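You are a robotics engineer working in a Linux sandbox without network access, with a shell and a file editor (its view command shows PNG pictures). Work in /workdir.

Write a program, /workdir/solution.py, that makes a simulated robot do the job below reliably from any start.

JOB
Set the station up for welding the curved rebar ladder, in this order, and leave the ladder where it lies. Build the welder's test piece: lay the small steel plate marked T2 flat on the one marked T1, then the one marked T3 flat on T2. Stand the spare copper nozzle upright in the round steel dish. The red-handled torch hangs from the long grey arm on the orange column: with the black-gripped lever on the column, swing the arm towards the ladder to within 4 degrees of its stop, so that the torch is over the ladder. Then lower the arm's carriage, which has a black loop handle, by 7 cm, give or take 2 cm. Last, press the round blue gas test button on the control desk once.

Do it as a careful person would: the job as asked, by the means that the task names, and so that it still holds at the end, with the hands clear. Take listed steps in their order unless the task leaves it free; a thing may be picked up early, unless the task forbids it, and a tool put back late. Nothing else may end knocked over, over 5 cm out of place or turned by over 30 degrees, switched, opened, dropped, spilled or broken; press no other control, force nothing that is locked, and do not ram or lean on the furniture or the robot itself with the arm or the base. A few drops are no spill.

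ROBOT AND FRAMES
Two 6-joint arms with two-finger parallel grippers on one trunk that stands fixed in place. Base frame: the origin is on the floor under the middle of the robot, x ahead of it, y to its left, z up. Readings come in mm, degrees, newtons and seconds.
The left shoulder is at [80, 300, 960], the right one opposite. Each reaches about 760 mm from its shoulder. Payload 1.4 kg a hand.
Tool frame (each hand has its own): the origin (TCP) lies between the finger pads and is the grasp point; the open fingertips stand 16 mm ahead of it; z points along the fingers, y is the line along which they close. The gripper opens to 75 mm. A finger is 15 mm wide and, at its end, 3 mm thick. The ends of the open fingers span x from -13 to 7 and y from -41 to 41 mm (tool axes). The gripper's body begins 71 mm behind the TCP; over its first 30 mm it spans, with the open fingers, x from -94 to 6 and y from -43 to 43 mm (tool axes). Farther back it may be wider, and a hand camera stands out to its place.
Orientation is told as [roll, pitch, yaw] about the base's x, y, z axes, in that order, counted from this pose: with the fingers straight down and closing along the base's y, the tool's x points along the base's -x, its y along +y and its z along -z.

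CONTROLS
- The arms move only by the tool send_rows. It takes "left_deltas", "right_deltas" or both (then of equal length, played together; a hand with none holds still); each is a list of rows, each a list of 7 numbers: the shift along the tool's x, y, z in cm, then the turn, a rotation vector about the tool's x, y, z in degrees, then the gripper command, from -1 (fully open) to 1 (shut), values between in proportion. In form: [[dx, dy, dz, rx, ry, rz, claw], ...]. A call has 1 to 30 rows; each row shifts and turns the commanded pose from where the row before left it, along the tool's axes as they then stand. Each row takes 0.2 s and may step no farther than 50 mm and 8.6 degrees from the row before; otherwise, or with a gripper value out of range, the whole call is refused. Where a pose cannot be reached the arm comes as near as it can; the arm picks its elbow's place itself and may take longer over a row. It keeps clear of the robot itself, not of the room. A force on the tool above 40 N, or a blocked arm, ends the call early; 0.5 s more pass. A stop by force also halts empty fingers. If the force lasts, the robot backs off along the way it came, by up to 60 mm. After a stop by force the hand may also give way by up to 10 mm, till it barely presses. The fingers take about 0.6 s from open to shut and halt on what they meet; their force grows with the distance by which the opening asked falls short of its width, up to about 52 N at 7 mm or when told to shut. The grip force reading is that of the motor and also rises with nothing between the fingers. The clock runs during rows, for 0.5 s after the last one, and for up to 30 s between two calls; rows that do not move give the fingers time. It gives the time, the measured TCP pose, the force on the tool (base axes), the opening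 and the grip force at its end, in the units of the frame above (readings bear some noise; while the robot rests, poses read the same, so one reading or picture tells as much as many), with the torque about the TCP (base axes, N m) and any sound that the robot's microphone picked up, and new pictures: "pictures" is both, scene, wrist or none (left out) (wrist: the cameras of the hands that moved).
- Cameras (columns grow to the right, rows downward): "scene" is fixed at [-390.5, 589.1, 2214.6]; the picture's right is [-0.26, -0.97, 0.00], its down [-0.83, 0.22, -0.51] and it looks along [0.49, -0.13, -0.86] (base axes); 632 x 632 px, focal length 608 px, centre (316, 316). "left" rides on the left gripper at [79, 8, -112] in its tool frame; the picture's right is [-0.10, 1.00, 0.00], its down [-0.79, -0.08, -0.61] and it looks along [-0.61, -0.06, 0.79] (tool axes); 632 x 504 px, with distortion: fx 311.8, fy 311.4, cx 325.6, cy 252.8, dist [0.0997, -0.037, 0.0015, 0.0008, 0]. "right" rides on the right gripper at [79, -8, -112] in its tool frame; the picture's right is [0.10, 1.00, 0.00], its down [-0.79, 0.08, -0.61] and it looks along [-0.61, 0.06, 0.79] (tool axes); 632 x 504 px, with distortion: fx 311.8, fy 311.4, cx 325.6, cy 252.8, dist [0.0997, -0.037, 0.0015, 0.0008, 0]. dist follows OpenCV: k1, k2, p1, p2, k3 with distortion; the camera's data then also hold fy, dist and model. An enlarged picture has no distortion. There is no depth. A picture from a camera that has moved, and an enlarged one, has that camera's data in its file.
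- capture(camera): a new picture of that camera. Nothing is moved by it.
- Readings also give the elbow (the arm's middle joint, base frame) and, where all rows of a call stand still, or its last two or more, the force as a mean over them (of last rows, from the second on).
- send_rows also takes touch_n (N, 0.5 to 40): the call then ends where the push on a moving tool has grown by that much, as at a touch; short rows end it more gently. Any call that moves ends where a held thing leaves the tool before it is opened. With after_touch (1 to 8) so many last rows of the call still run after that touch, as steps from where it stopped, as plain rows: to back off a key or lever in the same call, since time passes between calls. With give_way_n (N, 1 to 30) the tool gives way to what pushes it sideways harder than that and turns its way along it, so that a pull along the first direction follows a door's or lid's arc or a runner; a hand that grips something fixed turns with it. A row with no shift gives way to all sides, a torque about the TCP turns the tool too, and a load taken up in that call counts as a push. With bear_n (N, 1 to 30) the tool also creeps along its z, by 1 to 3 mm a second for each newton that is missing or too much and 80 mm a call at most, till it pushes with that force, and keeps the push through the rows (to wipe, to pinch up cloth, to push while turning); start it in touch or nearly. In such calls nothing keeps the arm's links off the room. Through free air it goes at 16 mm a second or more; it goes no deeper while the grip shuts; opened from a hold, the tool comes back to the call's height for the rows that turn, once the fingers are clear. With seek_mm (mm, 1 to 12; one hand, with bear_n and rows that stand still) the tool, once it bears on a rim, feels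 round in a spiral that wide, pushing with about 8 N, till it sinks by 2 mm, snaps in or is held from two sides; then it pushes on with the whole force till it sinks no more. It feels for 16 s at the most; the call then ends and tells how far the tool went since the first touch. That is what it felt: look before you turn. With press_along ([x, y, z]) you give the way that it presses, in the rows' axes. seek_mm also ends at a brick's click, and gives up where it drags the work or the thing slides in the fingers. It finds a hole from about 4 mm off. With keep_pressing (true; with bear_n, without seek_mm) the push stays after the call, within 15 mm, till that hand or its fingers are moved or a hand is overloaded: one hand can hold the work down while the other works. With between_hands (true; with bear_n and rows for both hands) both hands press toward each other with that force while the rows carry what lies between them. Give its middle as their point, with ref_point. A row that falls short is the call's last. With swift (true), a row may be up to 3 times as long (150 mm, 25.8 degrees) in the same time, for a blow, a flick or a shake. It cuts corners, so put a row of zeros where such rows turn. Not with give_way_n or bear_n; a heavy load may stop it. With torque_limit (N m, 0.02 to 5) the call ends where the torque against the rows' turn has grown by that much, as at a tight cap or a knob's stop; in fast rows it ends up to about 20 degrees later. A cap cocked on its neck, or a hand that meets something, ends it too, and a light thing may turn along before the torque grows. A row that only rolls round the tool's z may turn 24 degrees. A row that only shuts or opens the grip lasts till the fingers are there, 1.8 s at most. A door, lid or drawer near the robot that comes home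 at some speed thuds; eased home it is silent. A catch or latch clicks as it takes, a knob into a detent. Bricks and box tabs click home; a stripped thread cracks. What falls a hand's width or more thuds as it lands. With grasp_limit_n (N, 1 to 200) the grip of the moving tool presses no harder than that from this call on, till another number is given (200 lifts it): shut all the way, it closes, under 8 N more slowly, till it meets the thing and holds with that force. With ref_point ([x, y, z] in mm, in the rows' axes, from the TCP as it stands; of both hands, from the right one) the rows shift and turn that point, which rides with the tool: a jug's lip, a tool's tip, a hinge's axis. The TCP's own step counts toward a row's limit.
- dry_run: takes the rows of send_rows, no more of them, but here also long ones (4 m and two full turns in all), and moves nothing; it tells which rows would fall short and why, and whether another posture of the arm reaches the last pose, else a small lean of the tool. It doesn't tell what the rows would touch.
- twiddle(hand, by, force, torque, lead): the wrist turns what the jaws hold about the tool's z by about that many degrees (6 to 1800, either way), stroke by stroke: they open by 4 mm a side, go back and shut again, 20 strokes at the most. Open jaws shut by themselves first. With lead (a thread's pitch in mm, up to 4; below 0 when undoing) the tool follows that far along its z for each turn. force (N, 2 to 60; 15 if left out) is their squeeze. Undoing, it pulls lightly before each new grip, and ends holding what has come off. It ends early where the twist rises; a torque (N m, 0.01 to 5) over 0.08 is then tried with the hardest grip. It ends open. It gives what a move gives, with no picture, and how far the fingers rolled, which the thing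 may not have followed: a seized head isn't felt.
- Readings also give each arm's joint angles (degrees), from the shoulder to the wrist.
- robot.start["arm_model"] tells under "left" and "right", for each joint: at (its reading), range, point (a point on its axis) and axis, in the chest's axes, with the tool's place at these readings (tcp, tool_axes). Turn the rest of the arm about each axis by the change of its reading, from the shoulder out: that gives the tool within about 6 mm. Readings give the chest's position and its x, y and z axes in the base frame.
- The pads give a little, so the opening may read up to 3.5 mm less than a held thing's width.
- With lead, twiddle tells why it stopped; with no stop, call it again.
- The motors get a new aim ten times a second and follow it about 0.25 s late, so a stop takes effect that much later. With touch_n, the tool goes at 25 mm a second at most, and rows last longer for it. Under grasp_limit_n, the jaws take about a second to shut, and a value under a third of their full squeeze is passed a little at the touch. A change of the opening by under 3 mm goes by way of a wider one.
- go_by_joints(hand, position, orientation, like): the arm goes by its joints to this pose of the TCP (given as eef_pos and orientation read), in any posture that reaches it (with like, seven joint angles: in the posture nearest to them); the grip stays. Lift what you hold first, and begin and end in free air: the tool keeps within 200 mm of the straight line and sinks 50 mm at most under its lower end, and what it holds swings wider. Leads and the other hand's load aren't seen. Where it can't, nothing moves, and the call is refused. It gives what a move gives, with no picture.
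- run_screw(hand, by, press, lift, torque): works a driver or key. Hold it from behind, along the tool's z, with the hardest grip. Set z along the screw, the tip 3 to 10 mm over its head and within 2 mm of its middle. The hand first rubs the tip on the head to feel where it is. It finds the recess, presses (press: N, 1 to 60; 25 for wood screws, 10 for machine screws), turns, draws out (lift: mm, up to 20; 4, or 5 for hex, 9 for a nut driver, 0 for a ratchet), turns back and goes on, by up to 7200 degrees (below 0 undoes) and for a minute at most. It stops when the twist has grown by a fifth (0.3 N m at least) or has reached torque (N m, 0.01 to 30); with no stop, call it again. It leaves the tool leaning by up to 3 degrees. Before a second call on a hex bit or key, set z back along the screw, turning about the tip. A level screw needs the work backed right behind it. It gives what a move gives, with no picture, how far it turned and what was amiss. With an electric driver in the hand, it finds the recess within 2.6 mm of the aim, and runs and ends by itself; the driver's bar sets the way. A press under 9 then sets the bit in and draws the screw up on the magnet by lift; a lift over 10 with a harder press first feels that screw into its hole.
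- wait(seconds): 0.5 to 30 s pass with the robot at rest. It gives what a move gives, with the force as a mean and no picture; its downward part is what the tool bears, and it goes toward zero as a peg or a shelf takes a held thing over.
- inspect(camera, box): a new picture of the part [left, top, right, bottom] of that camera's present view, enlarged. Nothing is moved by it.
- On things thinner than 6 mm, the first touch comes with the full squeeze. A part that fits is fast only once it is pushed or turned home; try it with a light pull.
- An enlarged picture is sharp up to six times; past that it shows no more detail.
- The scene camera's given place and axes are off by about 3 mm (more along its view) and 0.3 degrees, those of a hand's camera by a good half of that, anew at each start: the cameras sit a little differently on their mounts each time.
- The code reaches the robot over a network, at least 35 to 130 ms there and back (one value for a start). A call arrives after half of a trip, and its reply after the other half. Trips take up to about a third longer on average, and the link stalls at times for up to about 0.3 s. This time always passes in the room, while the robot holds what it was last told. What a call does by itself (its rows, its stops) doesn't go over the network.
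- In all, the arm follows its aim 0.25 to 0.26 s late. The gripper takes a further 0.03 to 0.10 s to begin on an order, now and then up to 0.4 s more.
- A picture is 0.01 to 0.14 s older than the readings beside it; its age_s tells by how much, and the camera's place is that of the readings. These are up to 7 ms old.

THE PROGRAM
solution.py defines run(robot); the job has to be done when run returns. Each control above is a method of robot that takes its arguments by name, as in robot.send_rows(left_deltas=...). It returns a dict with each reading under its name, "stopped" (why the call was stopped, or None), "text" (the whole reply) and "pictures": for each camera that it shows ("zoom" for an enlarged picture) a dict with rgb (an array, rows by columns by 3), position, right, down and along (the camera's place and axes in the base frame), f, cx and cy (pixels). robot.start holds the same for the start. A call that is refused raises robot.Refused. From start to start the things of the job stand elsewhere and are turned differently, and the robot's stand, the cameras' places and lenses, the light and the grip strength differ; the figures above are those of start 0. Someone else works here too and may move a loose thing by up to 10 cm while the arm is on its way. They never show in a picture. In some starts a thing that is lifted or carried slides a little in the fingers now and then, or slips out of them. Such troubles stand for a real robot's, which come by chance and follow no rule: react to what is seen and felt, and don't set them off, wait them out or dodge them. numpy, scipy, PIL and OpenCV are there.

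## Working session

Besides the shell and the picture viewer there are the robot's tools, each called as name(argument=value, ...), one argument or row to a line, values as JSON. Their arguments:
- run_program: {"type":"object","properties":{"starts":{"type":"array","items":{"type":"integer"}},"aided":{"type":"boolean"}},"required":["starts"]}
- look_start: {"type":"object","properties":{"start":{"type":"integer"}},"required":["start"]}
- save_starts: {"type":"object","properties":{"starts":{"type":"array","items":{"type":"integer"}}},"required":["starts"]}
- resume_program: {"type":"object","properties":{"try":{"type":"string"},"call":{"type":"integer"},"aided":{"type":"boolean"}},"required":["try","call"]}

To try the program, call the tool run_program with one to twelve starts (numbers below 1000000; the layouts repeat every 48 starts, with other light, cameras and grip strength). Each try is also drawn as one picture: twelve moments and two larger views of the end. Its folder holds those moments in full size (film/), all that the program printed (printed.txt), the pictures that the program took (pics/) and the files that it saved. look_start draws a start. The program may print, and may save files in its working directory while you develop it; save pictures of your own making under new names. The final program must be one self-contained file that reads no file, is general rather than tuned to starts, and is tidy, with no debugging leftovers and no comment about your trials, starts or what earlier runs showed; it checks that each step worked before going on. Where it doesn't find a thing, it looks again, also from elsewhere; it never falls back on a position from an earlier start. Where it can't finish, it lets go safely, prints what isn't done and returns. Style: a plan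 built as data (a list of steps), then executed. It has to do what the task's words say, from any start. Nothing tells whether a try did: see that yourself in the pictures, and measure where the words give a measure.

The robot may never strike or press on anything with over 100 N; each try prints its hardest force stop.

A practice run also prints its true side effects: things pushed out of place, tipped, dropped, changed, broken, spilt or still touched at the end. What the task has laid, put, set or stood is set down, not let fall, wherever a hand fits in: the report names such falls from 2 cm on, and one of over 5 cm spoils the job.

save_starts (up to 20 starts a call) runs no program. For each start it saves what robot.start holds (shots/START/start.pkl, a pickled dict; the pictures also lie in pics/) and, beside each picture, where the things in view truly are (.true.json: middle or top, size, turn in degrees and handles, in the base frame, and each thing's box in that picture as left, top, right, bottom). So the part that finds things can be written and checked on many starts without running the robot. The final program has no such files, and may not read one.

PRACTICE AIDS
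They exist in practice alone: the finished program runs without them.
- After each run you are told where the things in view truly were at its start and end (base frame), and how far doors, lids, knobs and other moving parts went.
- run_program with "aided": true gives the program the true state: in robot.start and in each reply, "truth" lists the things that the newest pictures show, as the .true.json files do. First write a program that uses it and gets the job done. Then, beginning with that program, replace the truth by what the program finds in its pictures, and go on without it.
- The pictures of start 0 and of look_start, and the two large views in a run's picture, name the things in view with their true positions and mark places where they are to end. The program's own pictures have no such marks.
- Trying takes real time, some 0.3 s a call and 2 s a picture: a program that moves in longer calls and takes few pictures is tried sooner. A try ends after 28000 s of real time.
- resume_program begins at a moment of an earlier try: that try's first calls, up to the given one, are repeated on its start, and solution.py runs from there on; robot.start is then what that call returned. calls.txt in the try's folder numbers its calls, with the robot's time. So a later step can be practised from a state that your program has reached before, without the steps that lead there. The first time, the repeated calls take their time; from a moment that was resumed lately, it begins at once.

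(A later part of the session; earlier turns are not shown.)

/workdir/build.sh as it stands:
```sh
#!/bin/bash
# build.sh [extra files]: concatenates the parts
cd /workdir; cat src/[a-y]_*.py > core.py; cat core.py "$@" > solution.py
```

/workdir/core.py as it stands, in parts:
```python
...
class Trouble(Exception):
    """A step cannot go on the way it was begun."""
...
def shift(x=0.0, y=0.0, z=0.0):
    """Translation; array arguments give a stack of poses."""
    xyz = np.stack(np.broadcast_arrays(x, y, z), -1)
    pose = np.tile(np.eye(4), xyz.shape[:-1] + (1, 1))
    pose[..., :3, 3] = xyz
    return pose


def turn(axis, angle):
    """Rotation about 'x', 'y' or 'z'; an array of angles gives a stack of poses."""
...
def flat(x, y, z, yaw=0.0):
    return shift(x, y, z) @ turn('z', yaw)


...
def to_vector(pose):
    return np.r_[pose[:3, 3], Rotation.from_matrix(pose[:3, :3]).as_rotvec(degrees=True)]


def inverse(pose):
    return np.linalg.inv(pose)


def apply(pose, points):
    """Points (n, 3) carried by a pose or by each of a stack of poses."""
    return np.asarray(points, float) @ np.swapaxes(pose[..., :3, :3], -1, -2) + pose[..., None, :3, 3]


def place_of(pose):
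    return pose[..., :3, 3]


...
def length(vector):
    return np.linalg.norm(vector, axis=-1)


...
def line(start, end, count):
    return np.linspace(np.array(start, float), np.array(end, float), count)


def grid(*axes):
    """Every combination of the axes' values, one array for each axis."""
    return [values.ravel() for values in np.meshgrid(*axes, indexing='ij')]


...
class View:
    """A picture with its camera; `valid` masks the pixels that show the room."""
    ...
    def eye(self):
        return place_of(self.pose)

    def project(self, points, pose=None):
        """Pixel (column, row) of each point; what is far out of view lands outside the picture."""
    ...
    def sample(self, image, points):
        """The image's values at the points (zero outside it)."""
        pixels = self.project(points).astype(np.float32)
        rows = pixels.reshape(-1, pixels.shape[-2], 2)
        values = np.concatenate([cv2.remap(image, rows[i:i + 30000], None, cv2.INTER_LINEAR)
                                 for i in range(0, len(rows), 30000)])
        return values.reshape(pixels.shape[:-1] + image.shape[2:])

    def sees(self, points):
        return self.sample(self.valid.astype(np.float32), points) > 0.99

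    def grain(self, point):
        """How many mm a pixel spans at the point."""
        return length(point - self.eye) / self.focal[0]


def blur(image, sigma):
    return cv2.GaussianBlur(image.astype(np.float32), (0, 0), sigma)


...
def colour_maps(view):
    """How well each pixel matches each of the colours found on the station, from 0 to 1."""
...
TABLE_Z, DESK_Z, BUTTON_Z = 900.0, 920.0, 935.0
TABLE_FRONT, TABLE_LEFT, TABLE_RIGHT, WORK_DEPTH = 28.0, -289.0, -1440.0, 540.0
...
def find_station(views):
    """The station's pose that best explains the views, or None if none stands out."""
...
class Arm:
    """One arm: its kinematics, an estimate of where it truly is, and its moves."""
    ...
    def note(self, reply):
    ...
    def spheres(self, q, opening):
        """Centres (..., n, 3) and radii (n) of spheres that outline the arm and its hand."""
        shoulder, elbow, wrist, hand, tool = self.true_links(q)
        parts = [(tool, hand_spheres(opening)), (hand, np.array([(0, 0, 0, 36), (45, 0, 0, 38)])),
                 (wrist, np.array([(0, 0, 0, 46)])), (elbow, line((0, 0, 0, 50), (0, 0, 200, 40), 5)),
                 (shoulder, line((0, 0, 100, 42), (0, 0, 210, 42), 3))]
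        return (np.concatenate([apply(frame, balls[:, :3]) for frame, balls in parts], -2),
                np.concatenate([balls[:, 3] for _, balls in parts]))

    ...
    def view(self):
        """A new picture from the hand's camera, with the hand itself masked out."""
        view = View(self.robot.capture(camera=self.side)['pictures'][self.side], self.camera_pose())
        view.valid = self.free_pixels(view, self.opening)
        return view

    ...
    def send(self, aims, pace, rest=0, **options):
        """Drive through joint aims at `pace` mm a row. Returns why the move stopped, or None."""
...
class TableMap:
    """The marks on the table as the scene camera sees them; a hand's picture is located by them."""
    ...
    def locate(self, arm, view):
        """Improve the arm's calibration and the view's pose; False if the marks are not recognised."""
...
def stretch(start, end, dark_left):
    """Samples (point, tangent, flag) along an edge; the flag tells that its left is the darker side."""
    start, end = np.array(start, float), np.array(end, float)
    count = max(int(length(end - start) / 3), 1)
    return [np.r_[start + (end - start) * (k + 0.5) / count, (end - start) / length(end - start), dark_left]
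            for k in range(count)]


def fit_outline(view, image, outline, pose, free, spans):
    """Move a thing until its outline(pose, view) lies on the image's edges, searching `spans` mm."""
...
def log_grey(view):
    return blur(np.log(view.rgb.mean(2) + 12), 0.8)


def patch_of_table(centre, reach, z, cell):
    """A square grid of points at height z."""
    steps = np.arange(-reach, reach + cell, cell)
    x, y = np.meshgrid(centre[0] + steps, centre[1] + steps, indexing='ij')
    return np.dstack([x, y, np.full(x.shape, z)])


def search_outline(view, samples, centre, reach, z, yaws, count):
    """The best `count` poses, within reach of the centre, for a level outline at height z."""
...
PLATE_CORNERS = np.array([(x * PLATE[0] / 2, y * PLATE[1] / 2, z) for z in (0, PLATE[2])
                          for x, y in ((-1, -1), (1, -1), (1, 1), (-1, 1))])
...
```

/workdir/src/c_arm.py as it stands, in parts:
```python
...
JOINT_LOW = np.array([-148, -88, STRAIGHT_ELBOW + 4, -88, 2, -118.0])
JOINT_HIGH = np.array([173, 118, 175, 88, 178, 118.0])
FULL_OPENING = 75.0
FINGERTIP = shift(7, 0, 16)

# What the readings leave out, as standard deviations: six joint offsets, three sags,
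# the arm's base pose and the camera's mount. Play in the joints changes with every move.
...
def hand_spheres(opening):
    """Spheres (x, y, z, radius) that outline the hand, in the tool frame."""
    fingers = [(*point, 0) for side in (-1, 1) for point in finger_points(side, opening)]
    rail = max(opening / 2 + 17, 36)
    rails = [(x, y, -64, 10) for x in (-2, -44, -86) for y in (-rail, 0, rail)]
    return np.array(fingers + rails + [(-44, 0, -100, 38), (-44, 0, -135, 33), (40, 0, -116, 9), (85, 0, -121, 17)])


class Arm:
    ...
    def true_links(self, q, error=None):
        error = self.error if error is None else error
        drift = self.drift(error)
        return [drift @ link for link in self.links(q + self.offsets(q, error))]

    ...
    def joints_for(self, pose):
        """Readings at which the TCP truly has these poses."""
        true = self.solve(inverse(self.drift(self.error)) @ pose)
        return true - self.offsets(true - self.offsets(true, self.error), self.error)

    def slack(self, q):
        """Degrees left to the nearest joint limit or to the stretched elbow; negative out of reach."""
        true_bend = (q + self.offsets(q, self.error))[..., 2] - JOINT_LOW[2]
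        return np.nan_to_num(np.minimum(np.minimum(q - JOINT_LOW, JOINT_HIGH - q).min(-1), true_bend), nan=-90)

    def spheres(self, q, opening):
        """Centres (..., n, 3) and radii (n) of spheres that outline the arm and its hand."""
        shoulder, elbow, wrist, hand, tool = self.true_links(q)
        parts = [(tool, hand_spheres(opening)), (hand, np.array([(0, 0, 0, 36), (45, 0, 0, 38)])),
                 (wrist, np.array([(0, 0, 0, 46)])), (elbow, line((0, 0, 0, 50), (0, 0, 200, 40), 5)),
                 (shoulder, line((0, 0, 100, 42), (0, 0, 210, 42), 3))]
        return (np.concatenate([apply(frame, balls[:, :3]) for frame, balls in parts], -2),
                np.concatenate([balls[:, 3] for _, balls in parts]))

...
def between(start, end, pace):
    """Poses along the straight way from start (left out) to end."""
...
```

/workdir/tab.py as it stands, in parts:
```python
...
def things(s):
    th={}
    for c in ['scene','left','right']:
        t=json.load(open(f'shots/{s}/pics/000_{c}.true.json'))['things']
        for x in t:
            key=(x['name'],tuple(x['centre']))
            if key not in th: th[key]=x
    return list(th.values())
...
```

View /workdir/v/body.png

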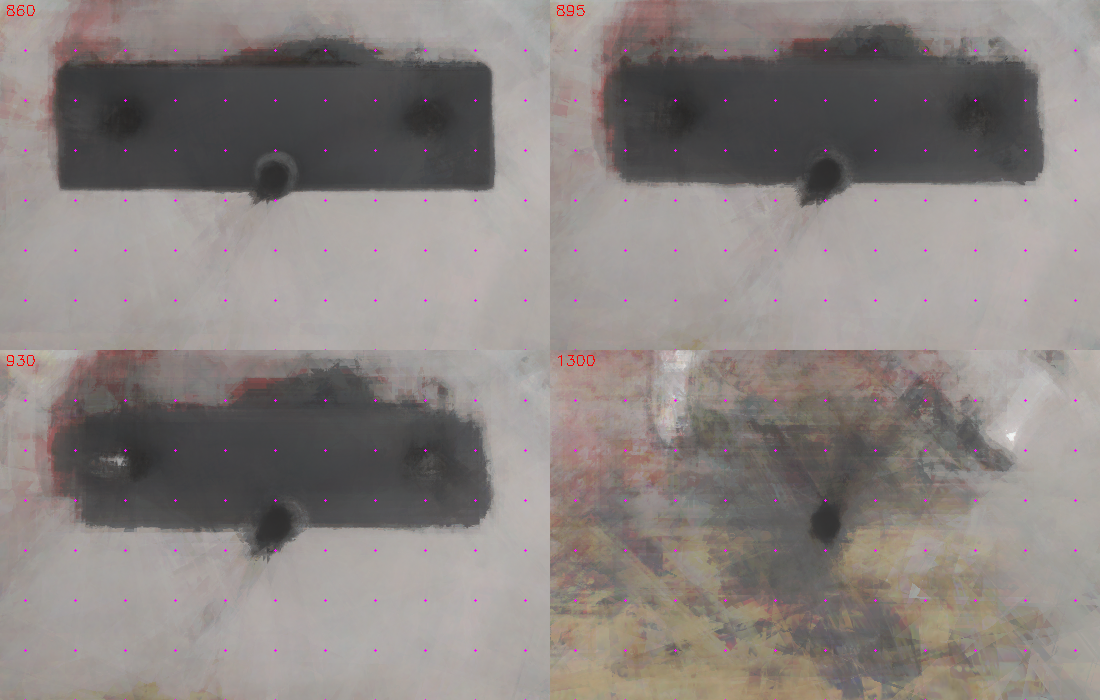

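```bash
cd /workdir && cat > src/e_room.py <<'E'


# ---------------------------------------------------------------- what is in the way

Solid = namedtuple('Solid', 'name frame half rounding')
BOOM_AT_STOP, SWING_RANGE, HANDLE_RANGE = -17.0, (0.0, 32.0), (1158.0, 1268.0)
LEVER_Z, LEVER_GRIP, LEVER_RADIUS = 1036.0, (188.0, 284.0), 13.5
HANDLE_OUT, HANDLE_HALF, HANDLE_RADIUS = 191.0, 64.0, 9.0


def block(name, frame, low, high, rounding=0.0):
    """A box between two corners of a frame; rounded fully, it is a rod or a ball."""
    low, high = np.array(low, float), np.array(high, float)
    return Solid(name, inverse(frame @ shift(*(low + high) / 2)), (high - low) / 2 - rounding, rounding)


def gap(solid, points):
    beyond = abs(apply(solid.frame, points)) - solid.half
    return length(np.maximum(beyond, 0)) + np.minimum(beyond.max(-1), 0) - solid.rounding


def fixed_solids(station):
    robot, box = np.eye(4), station @ flat(249, -142, 0, -21.6)
    return [block('robot', robot, (-80, -437, 0), (177, 437, 862)),
            block('robot', robot, (-85, -35, 800), (-15, 35, 1700), 35),
            block('robot', robot, (15, 255, 800), (105, 345, 985), 45),
            block('robot', robot, (15, -345, 800), (105, -255, 985), 45),
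            block('table', station, (TABLE_FRONT, TABLE_RIGHT, 0), (2000, TABLE_LEFT, TABLE_Z)),
            block('table', station, (312, -2000, 0), (2000, -250, TABLE_Z)),
            block('brush', station, (305, -640, TABLE_Z), (420, -360, 942)),
            block('jig', station, (435, -830, TABLE_Z), (620, -725, 960)),
            block('ladder', station, (585, -1800, TABLE_Z), (2000, -250, 945)),
            block('pinch box', box, (-5, -15, 0), (380, 105, 1100)),
            block('hose', station, (150, -200, 0), (270, -60, 1070), 20),
            block('column', station, (-62, -62, 0), (62, 62, 1600), 55),
            block('desk', station, (-674, -284, 0), (-110, -72, DESK_Z)),
            block('knobs', station, (-560, -172, DESK_Z), (-135, -116, 958)),
            block('panel', station, (-674, -105, DESK_Z), (-288, -60, 1065)),
            block('stop', station, (-650, -258, DESK_Z), (-590, -198, 980))]


def boom_frame(station, swing, z=0.0):
    """The frame that turns with the torch arm: x along it, the lever and the handle towards -y."""
    return station @ flat(0, 0, z, BOOM_AT_STOP + swing)


def boom_solids(station, swing, handle_z):
    hub, carriage = boom_frame(station, swing, LEVER_Z), boom_frame(station, swing, handle_z)
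    return [block('lever', hub, (-14, -LEVER_GRIP[1], -14), (14, 0, 14), 14),
            block('handle', carriage, (-73, -HANDLE_OUT - 9, -9), (73, -130, 9), 9),
            block('boom', carriage, (-330, -139, -46), (1400, -50, 42)),
            block('feeder', carriage, (-340, -162, 66), (0, 0, 260))]


# ---------------------------------------------------------------- finding a way

class Surroundings:
    """The solids around one arm, and ways between them."""

    def __init__(self, arm, solids, load=()):
        self.arm, self.solids, self.load = arm, solids, np.reshape(load, (-1, 3))

    def clearance(self, q, opening=None, touching=()):
        """Distance from the arm and its load to the nearest solid; the fingers may meet those named."""
        centres, radii = self.arm.spheres(np.nan_to_num(q), self.arm.opening if opening is None else opening, self.load)
        low, high = centres.reshape(-1, 3).min(0), centres.reshape(-1, 3).max(0)
        nearest = np.full(q.shape[:-1], 100.0)
        for solid in self.solids:
            if gap(solid, [(low + high) / 2])[0] < length(high - low) / 2 + 150:
                part = radii > 0 if solid.name in touching else radii >= 0
                nearest = np.minimum(nearest, (gap(solid, centres[..., part, :]) - radii[part]).min(-1))
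        return np.where(self.arm.slack(q) >= 0, nearest, -100)

    def leg(self, start, end):
        """Joint angles along one leg: by the joints, or in a straight line when carrying."""
        if len(self.load):
            return self.arm.joints_for(np.array(between(*self.arm.true_links(np.array([start, end]))[-1], 15)))
        return line(start, end, int(abs(end - start).max() / 2.5) + 2)[1:]

    def stations(self, q):
        """Postures near q, higher up or closer in, that a way may pass through."""
        pose = self.arm.true_links(q)[-1]
        inward = place_of(self.arm.base) - place_of(pose)
        inward = inward[:2] / length(inward[:2])
        ups, ins = grid((0, 30, 65) if len(self.load) else (0, 70, 150), (0, 70, 160))
        near = self.arm.joints_for(shift(inward[0] * ins, inward[1] * ins, ups)[1:] @ pose)
        return near if len(self.load) else np.r_[near, [np.r_[q[0], posture] for posture in FOLDED]]

    def route(self, goal, room):
        """Joint aims to the goal that keep `room` mm clear where they can."""
        start = np.clip(self.arm.aim - self.arm.trim, JOINT_LOW + 0.01, JOINT_HIGH - 0.01)
        least = min(room / 2, self.clearance(np.array([start, goal])).min() - 1)

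        def cost(a, b):
            way = self.leg(a, b)
            clear = self.clearance(way)
            if clear.min() < least:
                return np.inf
            places = place_of(self.arm.true_links(np.r_[[a], way])[-1])
            height = np.maximum(places[1:, 2] - places[0, 2].clip(max=TABLE_Z + 50), 0) if len(self.load) else 0
            steps = length(np.diff(places, axis=0)) + 2 * abs(b - a).max() / len(way)
            return 30 + (steps * (1 + height / 25 + 8 * np.maximum(1 - clear / room, 0))).sum()

        if self.clearance(self.leg(start, goal)).min() >= min(room, least + 1):
            return self.leg(start, goal)
        nodes = np.r_[self.stations(start), self.stations(goal)]
        nodes = np.r_[[start, goal], nodes[self.clearance(nodes) > least]]
        total, before, done = np.r_[0, np.full(len(nodes) - 1, np.inf)], {}, np.zeros(len(nodes), bool)
        while not done[1]:
            here = np.where(done, np.inf, total).argmin()
            if done[here] or np.isinf(total[here]):
                raise Trouble(f'there is no clear way for the {self.arm.side} arm')
            done[here] = True
            for there in np.flatnonzero(~done & (total > total[here] + 30) & (total[1] > total[here] + 30)):
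                through = total[here] + cost(nodes[here], nodes[there])
                if through < total[there]:
                    total[there], before[there] = through, here
        legs, here = [], 1
        while here:
            legs.insert(0, self.leg(nodes[before[here]], nodes[here]))
            here = before[here]
        return np.concatenate(legs)
E
python3 - <<'E'
import re
p='/workdir/src/c_arm.py';s=open(p).read()
s=s.replace('''    def spheres(self, q, opening):
        """Centres (..., n, 3) and radii (n) of spheres that outline the arm and its hand."""
        shoulder, elbow, wrist, hand, tool = self.true_links(q)
        parts = [(tool, hand_spheres(opening)), (hand, np.array([(0, 0, 0, 36), (45, 0, 0, 38)])),
''','''    def spheres(self, q, opening, load=np.zeros((0, 3))):
        """Centres (..., n, 3) and radii (n) of spheres that outline the arm, its hand and its load."""
        shoulder, elbow, wrist, hand, tool = self.true_links(q)
        parts = [(tool, np.r_[hand_spheres(opening), np.c_[load, np.zeros(len(load))]]),
                 (hand, np.array([(0, 0, 0, 36), (45, 0, 0, 38)])),
''')
s=s.replace("FINGERTIP = shift(7, 0, 16)\n","FINGERTIP = shift(7, 0, 16)\nFOLDED = np.array([(0, 85, 70, 90, 0), (-35, 105, 75, 90, 0), (-25, 60, 80, 90, 0)], float)\n")
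open(p,'w').write(s)
E
grep -n "FOLDED" src/c_arm.py
```

```text
10:FOLDED = np.array([(0, 85, 70, 90, 0), (-35, 105, 75, 90, 0), (-25, 60, 80, 90, 0)], float)
```

```bash
cd /workdir && sed -i 's/(shoulder, line((0, 0, 100, 42), (0, 0, 210, 42), 3))/(shoulder, line((0, 0, 150, 42), (0, 0, 210, 42), 2))/' src/c_arm.py && ./build.sh && cat > t10.py <<'E'
from core import *
import pickle
class Rb: pass
ims=[];dims=[];data=[]
for run in (2,0,29,13):
    st,zs,log=pickle.load(open(f'runs/006_start{run}/log.pkl','rb'))
    rb=Rb();rb.start=st
    S=find_station([View(st['pictures']['scene'])])
    M=TableMap(S,[View(z) for z in zs])
    A={h:Arm(rb,h) for h in('left','right')}
    views=[]
    for h,q,r in log:
        a=A[h];a.note(r);rb.capture=lambda camera:r
        v=a.view();ok=M.locate(a,v)
        views.append((v,r.get('truth',[])))
    data.append((run,S,st['truth'],[View(z) for z in zs],views))
pickle.dump(data,open('views006.pkl','wb'))
E
python3 t10.py; cat > t11.py <<'E'
from core import *
import pickle
data=pickle.load(open('views006.pkl','rb'))
for key,half in (('nozzle',55),('dish',110)):
    ims=[]
    for run,S,truth,zs,views in data:
        cand=[]
        for v,t in [(z,truth) for z in zs]+views:
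            for x in t:
                if key in x['name']:
                    p=np.array(x['centre'])
                    uv=v.project([p])[0]
                    if v.sees(np.array([p,p]))[0] and (uv>60).all() and uv[0]<570 and uv[1]<440: cand.append((v.grain(p),len(cand),v,p))
        cand.sort()
        for g,_,v,p in [cand[i*(len(cand)-1)//3] for i in range(4)] if cand else []:
            uv=v.project([p])[0];k=g/(half/120)
            ims.append(cv2.warpAffine(v.rgb,np.array([[k,0,120-k*uv[0]],[0,k,120-k*uv[1]]]),(240,240),flags=cv2.INTER_CUBIC))
    while len(ims)%4: ims.append(ims[0]*0)
    cv2.imwrite(f'v/{key}.png',np.vstack([np.hstack(ims[i:i+4]) for i in range(0,len(ims),4)])[...,::-1])
a,b=cv2.imread('v/nozzle.png'),cv2.imread('v/dish.png');print(a.shape,b.shape)
E
python3 t11.py
```

```text
(720, 960, 3) (720, 960, 3)
```

View /workdir/v/nozzle.png

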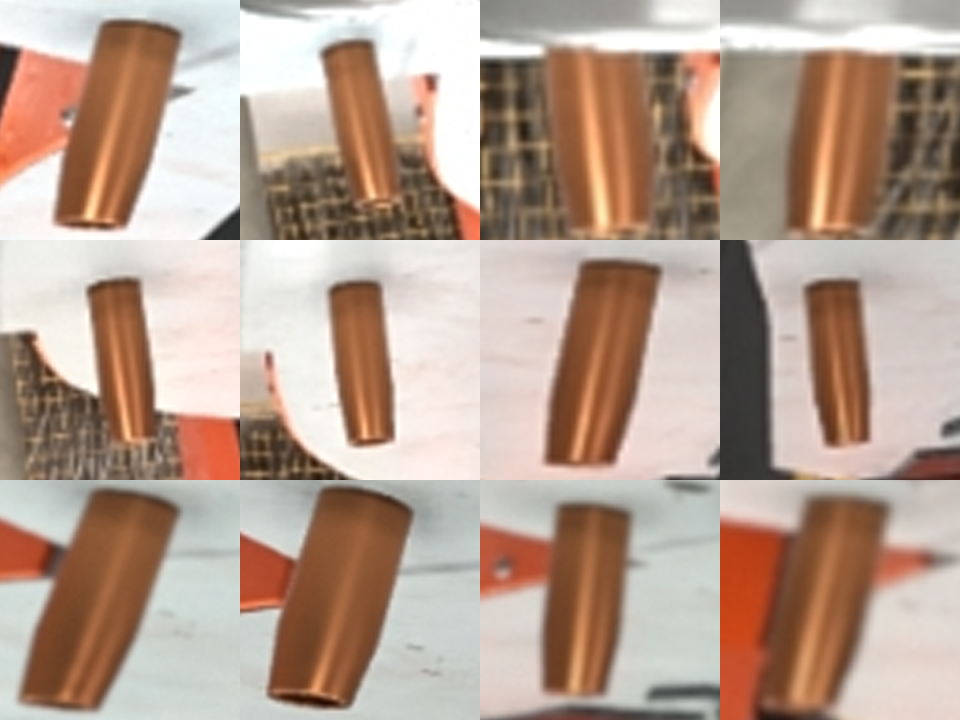

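View /workdir/v/dish.png

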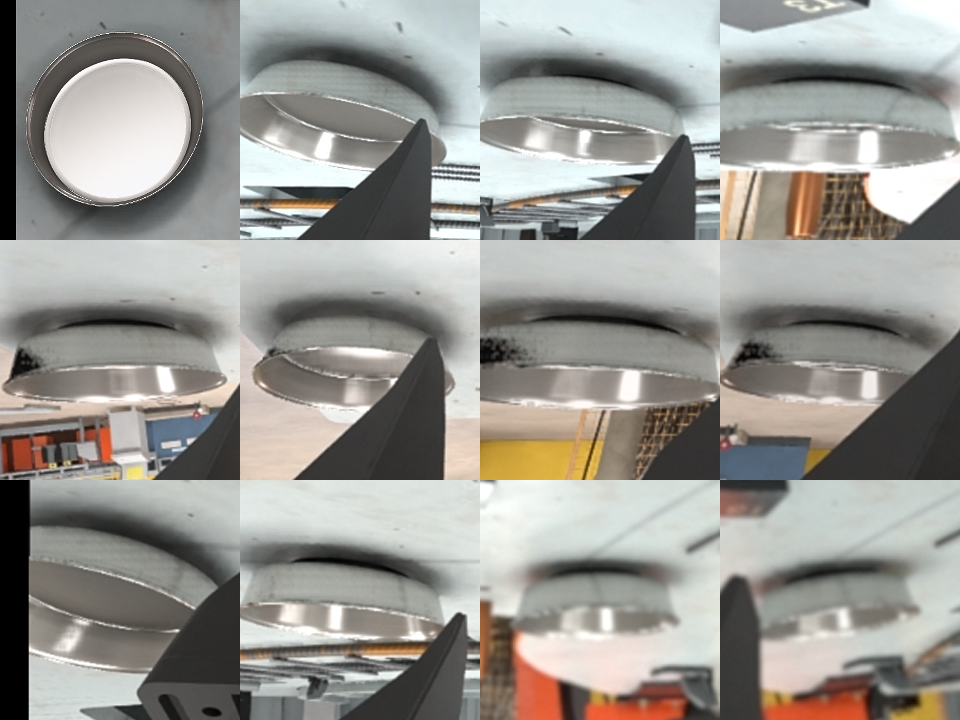

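```bash
cd /workdir && python3 - <<'E'
import json
t=json.load(open('shots/0/pics/000_scene.true.json'))
print([k for k in t]);
for x in t['things']:
    if 'nozzle' in x['name'] or 'dish' in x['name']: print(x)
for k in t:
    if k!='things': print(k,str(t[k])[:600])
E
ls src; ls start0 start0/pics
```

```text
['time_s', 'things']
{'name': 'copper gas nozzle', 'centre': [608.0, -378.0, 936.0], 'size': [26.0, 26.0, 73.0], 'yaw': -23.0, 'tilt': 0, 'foot_top_z': [900.0, 973.0], 'box': [548, 162, 565, 186]}
{'name': 'steel parts dish', 'centre': [386.0, -221.0, 921.0], 'size': [150.0, 146.0, 42.0], 'yaw': -178.0, 'tilt': 0, 'foot_top_z': [900.0, 942.0], 'box': [511, 223, 570, 272]}
time_s 0.0
a_base.py
b_station.py
c_arm.py
d_vision.py
e_room.py
start0:
pics

start0/pics:
000_left.json
000_left.png
000_right.json
000_right.png
000_scene.json
000_scene.png
```

look_start(
  start=2,
)

```text
time: 0.0
left_eef_pos: [304.4, 300.4, 1033.1]
left_orientation: [-0.2, 0.3, -0.1]
left_contact_force: [0.2, 0.3, -0.7]
left_ft_torque: [0.0, 0.0, -0.02]
left_grip_width: 74.8
left_grasp_force: 0.0
left_joint angles: [-0.2, 4.8, 0.0, 87.4, 88.0, 89.8, -0.3]
left_elbow: [98.7, 299.5, 1223.5]
right_eef_pos: [244.0, -468.9, 1034.4]
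right_orientation: [-2.0, -1.9, -0.1]
right_contact_force: [-0.4, 0.4, 0.0]
right_ft_torque: [0.01, 0.0, -0.01]
right_grip_width: 75.0
right_grasp_force: 0.1
right_joint angles: [-36.2, 1.2, 0.0, 90.7, 85.5, 90.5, -36.1]
right_elbow: [81.8, -313.3, 1223.6]
chest position: [0.0, 0.1, 960.0]
chest axes: [[1.0, 0.0, 0.0], [0.0, 1.0, 0.0], [0.0, 0.0, 1.0]]
pictures: runs/009_start2/pics/000_scene.png, runs/009_start2/pics/000_right.png, runs/009_start2/pics/000_left.png
```

View /workdir/runs/009_start2/pics/000_scene.png

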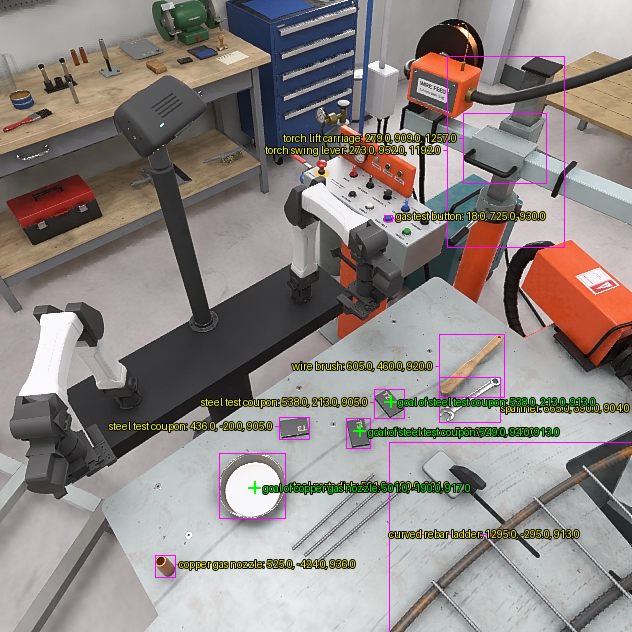

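```bash
cd /workdir && cat >> src/d_vision.py <<'E'


# ---------------------------------------------------------------- the nozzle and the dish
# Their frames lie in the middle of their feet.

def ring(radius, z, count=16):
    return place_of(turn('z', np.arange(count) * 360 / count) @ shift(radius, 0, z))


NOZZLE_RADIUS, NOZZLE_HEIGHT = 13.0, 73.0
NOZZLE = np.r_[ring(NOZZLE_RADIUS, 0), ring(NOZZLE_RADIUS, 47), ring(10.5, NOZZLE_HEIGHT)]
NOZZLE_MIDDLE = shift(z=NOZZLE_HEIGHT / 2)
DISH_RADIUS, DISH_HEIGHT, DISH_FLOOR, DISH_FLOOR_RADIUS = 74.5, 42.0, 14.0, 60.0


def nozzle_outline(pose, view):
    hull = cv2.convexHull(view.project(apply(pose, NOZZLE)).astype(np.float32), returnPoints=False).ravel()
    return [sample for a, b in zip(hull, np.roll(hull, -1)) for sample in stretch(NOZZLE[a], NOZZLE[b], False)]


def dish_outline(pose=None, view=None):
    rim = ring(DISH_RADIUS, DISH_HEIGHT, 80)
    return [sample for a, b in zip(rim, np.roll(rim, -1, 0)) for sample in stretch(a, b, False)]


def copper_match(view, copper, poses):
    """For nozzle poses close to each other: how much more copper shows inside the outline than around it."""
    middle = place_of(NOZZLE_MIDDLE)
    spokes = np.array(nozzle_outline(poses[len(poses) // 2], view))[:, :3] - middle
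    inside, around = (view.sample(copper, apply(poses, middle + spokes * scale)).mean(-1)
                      for scale in ((0.65, 0.65, 0.85), (1.5, 1.5, 1.15)))
    return inside - around


def find_nozzle(view, centre, reach, z=TABLE_Z, lying=False):
    """The nozzle standing or lying on a floor at height z within reach of the centre, or None."""
    copper, image = colour_maps(view)['copper'], log_grey(view)
    height = z + (NOZZLE_RADIUS if lying else NOZZLE_HEIGHT / 2)
    attitudes = turn('z', np.arange(0, 360, 15)) @ turn('y', 90) if lying else [np.eye(4)]
    points = patch_of_table(centre, reach, height, 3)
    blobs = blur(view.sample(copper, points), 2.5)
    peaks = np.argwhere((blobs == ndimage.maximum_filter(blobs, 17)) & (blobs > 0.3))
    found = []
    for peak in sorted(peaks, key=lambda p: -blobs[tuple(p)])[:10]:
        places = shift(*patch_of_table(points[tuple(peak)], 36, height, 3).reshape(-1, 3).T)
        poses = [places @ attitude @ inverse(NOZZLE_MIDDLE) for attitude in attitudes]
        scores = np.array([copper_match(view, copper, some) for some in poses])
        for k in np.argsort(-scores.max(1))[:4]:
            if scores[k].max() > 0.45:
                fit = fit_outline(view, image, nozzle_outline, poses[k][scores[k].argmax()],
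                                  (1, 2, 3) if lying else (0, 1), (4, 2, 1.2))
                found.append((fit.support + copper_match(view, copper, fit.pose[None])[0], fit))
    score, fit = max(found, key=lambda pair: pair[0], default=(0, None))
    return fit if score > 1.15 and fit.shown > 0.6 else None


def find_dish(view, centre, reach):
    """The dish within reach of the centre, or None."""
    image, rim = log_grey(view), np.array(dish_outline()) - (0, 0, DISH_HEIGHT, 0, 0, 0, 0)
    fits = [fit_outline(view, image, dish_outline, pose @ shift(z=-DISH_HEIGHT), (0, 1), (5, 2.5))
            for pose in search_outline(view, rim, centre, reach, TABLE_Z + DISH_HEIGHT, [0], 3)]
    return max((fit for fit in fits if fit.support > 0.6 and fit.shown > 0.5),
               key=lambda fit: fit.support, default=None)
E
./build.sh; cat > t12.py <<'E'
from core import *
import pickle,time
data=pickle.load(open('views006.pkl','rb'))
for run,S,truth,zs,views in data:
    print('run',run)
    for key,fn in (('nozzle',find_nozzle),('dish',find_dish)):
        o=[]
        for v,t in [(z,truth) for z in zs]+views:
            x=[x for x in t if key in x['name']]
            c=np.array(x[0]['centre']) if x else None
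            vis=c is not None and v.sees(np.array([c,c]))[0]
            f=fn(v,apply(S,[(250,-1200,900)])[0],300)
            if f is None: o.append('MISS' if vis else '.')
            else: o.append(f"{'FALSE' if c is None else np.round(place_of(f.pose)[:2]-c[:2]).astype(int).tolist()}{f.support:.2f}".replace(' ',''))
        print(' ',key,' '.join(o))
E
time python3 t12.py
```

```text
run 2
  nozzle . . . . . . . . . . . . MISS . . . . . . [15,-57]0.74 [13,-69]0.77 . [2,-5]0.98 . . . . . . . . . . . . . . . .
  dish . . [2,-5]0.99 . . . . . . [270,143]0.70 [3,-6]0.71 [237,-155]0.76 [2,-6]0.77 . MISS . . [1,-4]0.75 [1,-4]0.78 [1,-3]0.80 [1,-4]0.86 [323,147]0.62 [2,-5]0.90 . [2,-4]0.72 . [1,-4]0.74 [1,-4]0.75 . . [1,-4]0.79 MISS . MISS [2,-5]0.74 [1,-4]0.88 [227,177]0.78 [1,-3]0.93 MISS
run 0
  nozzle . . . . . . . . [25,-49]0.86 . . . [42,-84]0.79 . . [7,-25]0.76 MISS . . . [3,-7]0.85 [17,-54]0.73 . . . . . . . . . . . . . . . . .
  dish . . [1,-4]0.85 . . . . [3,-5]0.80 [411,180]0.75 . [210,266]0.64 [396,136]0.73 [2,-5]0.79 . . [2,-2]0.88 [13,124]0.69 . . MISS MISS [421,197]0.68 [424,165]0.73 [415,158]0.75 . . . . [340,-62]0.68 . . [384,178]0.69 [405,135]0.64 . [425,250]0.72 . . . .
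run 29
  nozzle . . . . . . . [-2,-9]0.79 . . [2,-16]0.84 . . . . [2,-10]0.87 . . . . . [-1,-7]0.77 . [-2,-5]0.97 . . [-226,464]0.67 . . . MISS . . [-2,-6]0.84 . . . [-218,438]0.69 .
  dish . . . . . . . [200,237]0.71 . . MISS . . . MISS . MISS MISS . . . . MISS [245,47]0.62 [219,210]0.62 . [238,161]0.62 [191,336]0.70 . . [140,72]0.84 [167,248]0.79 MISS . [218,341]0.63 . . . .
run 13
  nozzle . . . . . . . . . . . . . . . . . . . . . . .
  dish . . . . MISS . . . . . [280,-294]0.80 . . . . . . . . . . . .
real	0m27.913s
user	0m23.723s
sys	0m3.611s
```

```bash
cd /workdir && cat > src/f_cell.py <<'E'


# ---------------------------------------------------------------- the robot at the station

PLATES = ('T1', 'T2', 'T3')
THINGS = PLATES + ('nozzle', 'dish')
TILES = [(x, y, TABLE_Z) for x in (160, 410) for y in (-1340, -1110, -880, -650, -420)]


def solid_of(name, pose):
    if name == 'dish':
        return [block(name, pose @ turn('z', yaw), (-71, -29, 0), (71, 29, DISH_HEIGHT)) for yaw in (0, 45, 90, 135)]
    corners = NOZZLE if name == 'nozzle' else PLATE_CORNERS
    return [block(name, pose, corners.min(0), corners.max(0))]


def pointing_at(arm, point, leans, distances):
    """Hand poses whose fingers point at the point, with the yaw (from straight out), lean and distance of each."""
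    outward = point[:2] - place_of(arm.base)[:2]
    yaw, lean, distance = grid((-60, -40, -20, 0, 20, 40, 60), leans, distances)
    heading = np.degrees(np.arctan2(outward[1], outward[0])) + yaw
    return shift(*point) @ turn('z', heading) @ turn('y', 180 - lean) @ shift(z=-distance), yaw, lean, distance


class Cell:
    """What is known of the station and the things on it, and how the arms look and move there."""

    def __init__(self, robot):
        self.robot, self.arms = robot, [Arm(robot, 'left'), Arm(robot, 'right')]
        self.scene = View(robot.start['pictures']['scene'])
        self.station = self.table = None
        self.places = {}
        self.boom = None

    # ---- moving

    def surroundings(self, arm, without=(), load=(), alone=False):
        """What the arm has to keep clear of; `alone` leaves the other arm out."""
        booms = [self.boom] if self.boom else zip(*grid(np.linspace(*SWING_RANGE, 3), HANDLE_RANGE))
        solids = fixed_solids(self.station) + [solid for boom in booms for solid in boom_solids(self.station, *boom)]
        solids += [solid for name, pose in self.places.items() for solid in solid_of(name, pose)]
        for other in self.arms:
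            if other is not arm and not alone:
                centres, radii = other.spheres(other.joints, other.opening)
                solids += [block('arm', shift(*c), [-r] * 3, [r] * 3, r) for c, r in zip(centres, radii + 15) if r > 25]
        return Surroundings(arm, [solid for solid in solids if solid.name not in without], load)

    def go(self, arm, goal, **around):
        """Take the arm to these joint angles through free air."""
        way = self.surroundings(arm, **around).route(goal, 25 if arm.calibrated else 60)
        if arm.send(way, 16 if around.get('load') is not None else 42):
            raise Trouble(f'the {arm.side} arm met something on its way')

    def park(self, arm, points=None):
        """Fold the arm where it is clear of everything and hides least from the scene camera."""
        if points is None:
            points = apply(self.station, np.column_stack(grid(np.arange(60, 460, 60), np.arange(-1420, -500, 60), 900)))
        q = np.array([np.r_[azimuth, posture] for azimuth in range(-120, 21, 10) for posture in FOLDED])
        centres, radii = arm.spheres(q, arm.opening)
        sights = (points - self.scene.eye) / length(points - self.scene.eye)[:, None]
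        offsets = centres[:, radii > 25] - self.scene.eye
        aside = length(offsets)[..., None] ** 2 - (offsets @ sights.T) ** 2
        hidden = (aside < (radii[radii > 25, None] + 30) ** 2).any(1).mean(1)
        cramped = np.maximum(90 - self.surroundings(arm, without=['robot']).clearance(q), 0)
        self.go(arm, q[np.argmin(400 * hidden + cramped + abs(q[:, 0] + 40) / 15)])

    # ---- looking

    def enlarged(self, centre, reach):
        """The scene camera's enlarged picture of a place, or None if it lies out of its view."""
        pixel, half = self.scene.project([centre])[0], reach / self.scene.grain(centre)
        size = self.scene.rgb.shape[0]
        if (pixel < -half / 2).any() or (pixel > size + half / 2).any():
            return None
        corner = np.clip(pixel - half, 0, size - 2 * half)
        box = [int(value) for value in np.r_[corner, corner + 2 * half]]
        return View(self.robot.inspect(camera='scene', box=box)['pictures']['zoom'])

    def look_at(self, arm, point, side=0, lean=25, near=120):
        """Point the hand's camera at a place, from `side` degrees aside if it can, and take a picture."""
        poses, yaws, leans, distances = pointing_at(arm, point, range(5, 60, 10), range(90, 420, 30))
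        q = arm.joints_for(poses)
        usable = (self.surroundings(arm).clearance(q) > (35 if arm.calibrated else 70)) & (arm.slack(q) > 4)
        if not usable.any():
            raise Trouble(f'the {arm.side} hand finds no place to look from')
        cost = abs(distances - near) + 3 * abs(leans - lean) + 1.5 * abs(yaws - side)
        self.go(arm, q[np.where(usable, cost, np.inf).argmin()])
        view = arm.view()
        self.table.locate(arm, view)
        return view

    def nearest_arm(self, point):
        return min(self.arms, key=lambda arm: length(point - place_of(arm.base)))

    def find_station(self):
        self.station = find_station([self.scene])
        if self.station is None:
            raise Trouble('the station is not recognised')

    def survey(self):
        """Clear the scene camera's view, map the table and note where the things lie."""
        for arm in self.arms:
            self.park(arm)
        views = [(centre, self.enlarged(centre, 230)) for centre in apply(self.station, TILES)]
        views = [(centre, view) for centre, view in views if view]
        self.table = TableMap(self.station, [view for _, view in views])
        return views
E
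cat > devlog.py <<'E'
import pickle, time
import numpy as np
class Log:
    """Robot proxy that writes each call's outcome to log.txt."""
    def __init__(self, robot):
        self._r = robot; self.start = robot.start; self.Refused = robot.Refused; self.n = 0
        self.f = open('log.txt', 'w'); self.last = robot.start
    def say(self, *a):
        print(*a, file=self.f, flush=True)
    def __getattr__(self, name):
        fn = getattr(self._r, name)
        def call(**k):
            r = fn(**k); self.n += 1
            if 'left_eef_pos' in r: self.last = r
            if name == 'send_rows':
                h = 'left' if 'left_deltas' in k else 'right'
                rows = k[h + '_deltas']
                extra = {a: b for a, b in k.items() if 'deltas' not in a}
                notes = [l for l in r['text'].split('\n') if not l.startswith(('left_', 'right_', 'chest', 'time'))]
                self.say(f"#{self.n} t={r.get('time')} {h} rows={len(rows)} pos={r[h+'_eef_pos']} F={r[h+'_contact_force']} w={r[h+'_grip_width']} g={r[h+'_grasp_force']} stop={r['stopped']} {extra or ''} {' | '.join(notes)[:400]}")
            else:
                self.say(f'#{self.n} {name} {k}')
            return r
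        return call
E
cat > e2.py <<'E'

def run(robot):
    import sys, pickle, time
    sys.path.insert(0, '/workdir')
    from devlog import Log
    robot = Log(robot)
    cell = Cell(robot)
    cell.find_station()
    tiles = cell.survey()
    truth = {}
    import tab, os
    os.chdir('/workdir'); starts = [s for s in range(36) if s not in (17, 19)]
    here = robot.f.name
    tr = robot.start.get('truth') or []
    lay = None
    for s in starts:
        th = tab.things(s)
        c = [t for t in th if 'coupon' in t['name']]
        if any(any(np.allclose(t['centre'], u['centre'], atol=2) for u in c) for t in tr if 'coupon' in t['name']): lay = th
    os.chdir(CWD)
    looks = []
    for t in [t for t in lay if 'coupon' in t['name'] or 'nozzle' in t['name'] or 'dish' in t['name']]:
        p = np.array(t['centre'])
        cell.places[{'copper gas nozzle': 'nozzle', 'steel parts dish': 'dish'}.get(t['name'], 'T%d' % (len(cell.places) % 3 + 1))] = shift(p[0], p[1], 900)
    for t in [t for t in lay if 'coupon' in t['name'] or 'nozzle' in t['name'] or 'dish' in t['name']]:
        p = np.array(t['centre'])
        arm = cell.nearest_arm(p)
        other = [a for a in cell.arms if a is not arm][0]
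        cell.park(other)
        for side in ((0, 35) if 'coupon' not in t['name'] else (0,)):
            v = cell.look_at(arm, p, side)
            robot.say('look', t['name'], arm.side, arm.calibrated, 'lag', to_vector(inverse(arm.command) @ arm.read_pose).round(1))
            looks.append((t['name'], p, v, robot.last.get('truth')))
    pickle.dump((cell.station, tiles, looks, lay), open('looks.pkl', 'wb'))
import os
CWD = os.getcwd()
E
./build.sh e2.py
```

```text
(no output)
```

run_program(
  starts=[1,9],
  aided=true,
)

```text
start 1: the program crashed; ended at 57 s after 31 calls; force stops 0; side effects: none; picture: runs/010_start1/film.png
truly, at the start (base frame, mm): steel test coupon middle [673.0, 72.0, 905.0], turned 5.0 degrees; steel test coupon middle [590.0, -70.0, 905.0], turned -174.0 degrees; steel test coupon middle [562.0, -209.0, 905.0], turned -70.0 degrees; copper gas nozzle middle [636.0, -455.0, 936.0], turned 126.0 degrees; steel parts dish middle [563.0, -344.0, 921.0], turned -2.0 degrees; torch swing lever middle [473.0, 852.0, 1192.0], turned to 25.0 degrees (shut 0.0, open 32.0); torch lift carriage middle [479.0, 809.0, 1257.0], slid to 90.0 (shut -8.0, open 100.0); gas test button middle [218.0, 625.0, 930.0], slid to -0.0 (shut 0.0, open 5.0); curved rebar ladder middle [1495.0, -395.0, 913.0], turned 180.0 degrees; weld button middle [310.0, 625.0, 930.0], slid to -0.0 (shut 0.0, open 5.0); ribbed cross bar middle [666.0, -174.0, 904.0], turned -88.0 degrees; wire brush middle [805.0, 360.0, 920.0], turned -87.0 degrees; ribbed cross bar middle [696.0, -162.0, 904.0], turned -89.0 degrees; bend button middle [126.0, 625.0, 930.0], slid to -0.0 (shut 0.0, open 5.0); pusher valve knob middle [310.0, 715.0, 938.0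], turned to 0.0 degrees (shut 0.0, open 76.0); ribbed cross bar middle [726.0, -150.0, 904.0], turned -91.0 degrees
truly, at the end (base frame, mm): steel test coupon middle [673.0, 72.0, 905.0], turned 5.0 degrees; steel test coupon middle [590.0, -70.0, 905.0], turned -174.0 degrees; steel test coupon middle [562.0, -209.0, 905.0], turned -70.0 degrees; copper gas nozzle middle [636.0, -455.0, 936.0], turned 126.0 degrees; steel parts dish middle [563.0, -344.0, 921.0], turned -2.0 degrees; torch swing lever middle [473.0, 852.0, 1192.0], turned to 25.0 degrees (shut 0.0, open 32.0); torch lift carriage middle [479.0, 809.0, 1257.0], slid to 90.0 (shut -8.0, open 100.0); gas test button middle [218.0, 625.0, 930.0], slid to -0.0 (shut 0.0, open 5.0); curved rebar ladder middle [1495.0, -395.0, 913.0], turned 180.0 degrees; ribbed cross bar middle [666.0, -174.0, 904.0], turned -88.0 degrees; bend button middle [126.0, 625.0, 930.0], slid to -0.0 (shut 0.0, open 5.0); ribbed cross bar middle [696.0, -162.0, 904.0], turned -89.0 degrees; weld button middle [310.0, 625.0, 930.0], slid to -0.0 (shut 0.0, open 5.0); return button middle [34.0, 625.0, 930.0], slid to -0.0 (shut 0.0, open 5.0); ribbed cross bar middle [726.0, -150.0, 904.0], turned -91.0 degrees; clamp valve knob middle [218.0, 715.0, 938.0], turned to 0.0 degrees (shut 0.0, open 76.0)
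truly, parts that move: torch swing lever turns from 0 (shut) to 32 (open) degrees: 25 at the start, 25 to 25 on the way, 25 at the end; torch lift carriage slides from -8 (shut) to 100 (open) mm: 90 at the start, 90 to 90 on the way, 90 at the end; gas test button slides from 0 (shut) to 5 (open) mm: -0 at the start, -0 to -0 on the way, -0 at the end; weld button slides from 0 (shut) to 5 (open) mm: -0 at the start, -0 to -0 on the way, -0 at the end; bend button slides from 0 (shut) to 5 (open) mm: -0 at the start, -0 to -0 on the way, -0 at the end; pusher valve knob turns from 0 (shut) to 76 (open) degrees: 0 at the start, 0 to 0 on the way, 0 at the end; return button slides from 0 (shut) to 5 (open) mm: -0 at the start, -0 to -0 on the way, -0 at the end; clamp valve knob turns from 0 (shut) to 76 (open) degrees: 0 at the start, 0 to 0 on the way, 0 at the end
Traceback (most recent call last):
  File "solution.py", line 1017, in run
    pickle.dump((cell.station, tiles, looks, lay), open('looks.pkl', 'wb'))
    ~~~~~~~~~~~^^^^^^^^^^^^^^^^^^^^^^^^^^^^^^^^^^^^^^^^^^^^^^^^^^^^^^^^^^^^
_pickle.PicklingError: Can't pickle <class '<run_path>.View'>: import of module '<run_path>' failed

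start 9: the program crashed; ended at 54 s after 32 calls; force stops 0; side effects: none; picture: runs/010_start9/film.png
truly, at the start (base frame, mm): steel test coupon middle [517.0, -240.0, 905.0], turned 127.0 degrees; steel test coupon middle [453.0, -402.0, 905.0], turned -102.0 degrees; steel test coupon middle [335.0, -564.0, 905.0], turned -39.0 degrees; copper gas nozzle middle [269.0, -838.0, 936.0], turned -168.0 degrees; steel parts dish middle [184.0, -591.0, 921.0], turned 141.0 degrees; torch swing lever middle [831.0, 233.0, 1192.0], turned to 25.0 degrees (shut 0.0, open 32.0); torch lift carriage middle [805.0, 198.0, 1257.0], slid to 90.0 (shut -8.0, open 100.0); gas test button middle [490.0, 252.0, 930.0], slid to -0.0 (shut 0.0, open 5.0); curved rebar ladder middle [672.0, -1372.0, 913.0], turned 135.0 degrees; return button middle [360.0, 383.0, 930.0], slid to -0.0 (shut 0.0, open 5.0); current dial middle [489.0, 381.0, 941.0], turned to 0.0 degrees (shut 0.0, open 240.0); welder switch middle [424.0, 446.0, 938.0], turned to 0.0 degrees (shut 0.0, open 76.0); weld button middle [555.0, 187.0, 930.0], slid to -0.0 (shut 0.0, open 5.0); clamp valve knob middle [554.0, 316.0, 938.0], turned to 0.0 degrees (shut 0.0, open 76.0); main switch middle [359.0, 511.0, 938.0], turned to 0.0 degrees (shut 0.0, open 76.0); pusher valve knob middle [619.0, 251.0, 938.0], turned to 0.0 degrees (shut 0.0, open 76.0)
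truly, at the end (base frame, mm): steel test coupon middle [517.0, -240.0, 905.0], turned 127.0 degrees; steel test coupon middle [453.0, -402.0, 905.0], turned -102.0 degrees; steel test coupon middle [335.0, -564.0, 905.0], turned -39.0 degrees; copper gas nozzle middle [269.0, -838.0, 936.0], turned -168.0 degrees; steel parts dish middle [184.0, -591.0, 921.0], turned 141.0 degrees; torch swing lever middle [831.0, 233.0, 1192.0], turned to 25.0 degrees (shut 0.0, open 32.0); torch lift carriage middle [805.0, 198.0, 1257.0], slid to 90.0 (shut -8.0, open 100.0); gas test button middle [490.0, 252.0, 930.0], slid to -0.0 (shut 0.0, open 5.0); curved rebar ladder middle [672.0, -1372.0, 913.0], turned 135.0 degrees; return button middle [360.0, 383.0, 930.0], slid to -0.0 (shut 0.0, open 5.0); main switch middle [359.0, 511.0, 938.0], turned to 0.0 degrees (shut 0.0, open 76.0); welder switch middle [424.0, 446.0, 938.0], turned to 0.0 degrees (shut 0.0, open 76.0); bend button middle [425.0, 317.0, 930.0], slid to -0.0 (shut 0.0, open 5.0); ribbed cross bar middle [451.0, -602.0, 904.0], turned -133.0 degrees; current dial middle [489.0, 381.0, 941.0], turned to 0.0 degrees (shut 0.0, open 240.0); ribbed cross bar middle [481.0, -615.0, 904.0], turned -134.0 degrees
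truly, parts that move: torch swing lever turns from 0 (shut) to 32 (open) degrees: 25 at the start, 25 to 25 on the way, 25 at the end; torch lift carriage slides from -8 (shut) to 100 (open) mm: 90 at the start, 90 to 90 on the way, 90 at the end; gas test button slides from 0 (shut) to 5 (open) mm: -0 at the start, -0 to -0 on the way, -0 at the end; return button slides from 0 (shut) to 5 (open) mm: -0 at the start, -0 to -0 on the way, -0 at the end; current dial turns from 0 (shut) to 240 (open) degrees: 0 at the start, 0 to 0 on the way, 0 at the end; welder switch turns from 0 (shut) to 76 (open) degrees: 0 at the start, 0 to 0 on the way, 0 at the end; weld button slides from 0 (shut) to 5 (open) mm: -0 at the start, -0 to -0 on the way, -0 at the end; clamp valve knob turns from 0 (shut) to 76 (open) degrees: 0 at the start, 0 to 0 on the way, 0 at the end
Traceback (most recent call last):
  File "solution.py", line 1017, in run
    pickle.dump((cell.station, tiles, looks, lay), open('looks.pkl', 'wb'))
    ~~~~~~~~~~~^^^^^^^^^^^^^^^^^^^^^^^^^^^^^^^^^^^^^^^^^^^^^^^^^^^^^^^^^^^^
_pickle.PicklingError: Can't pickle <class '<run_path>.View'>: import of module '<run_path>' failed
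```

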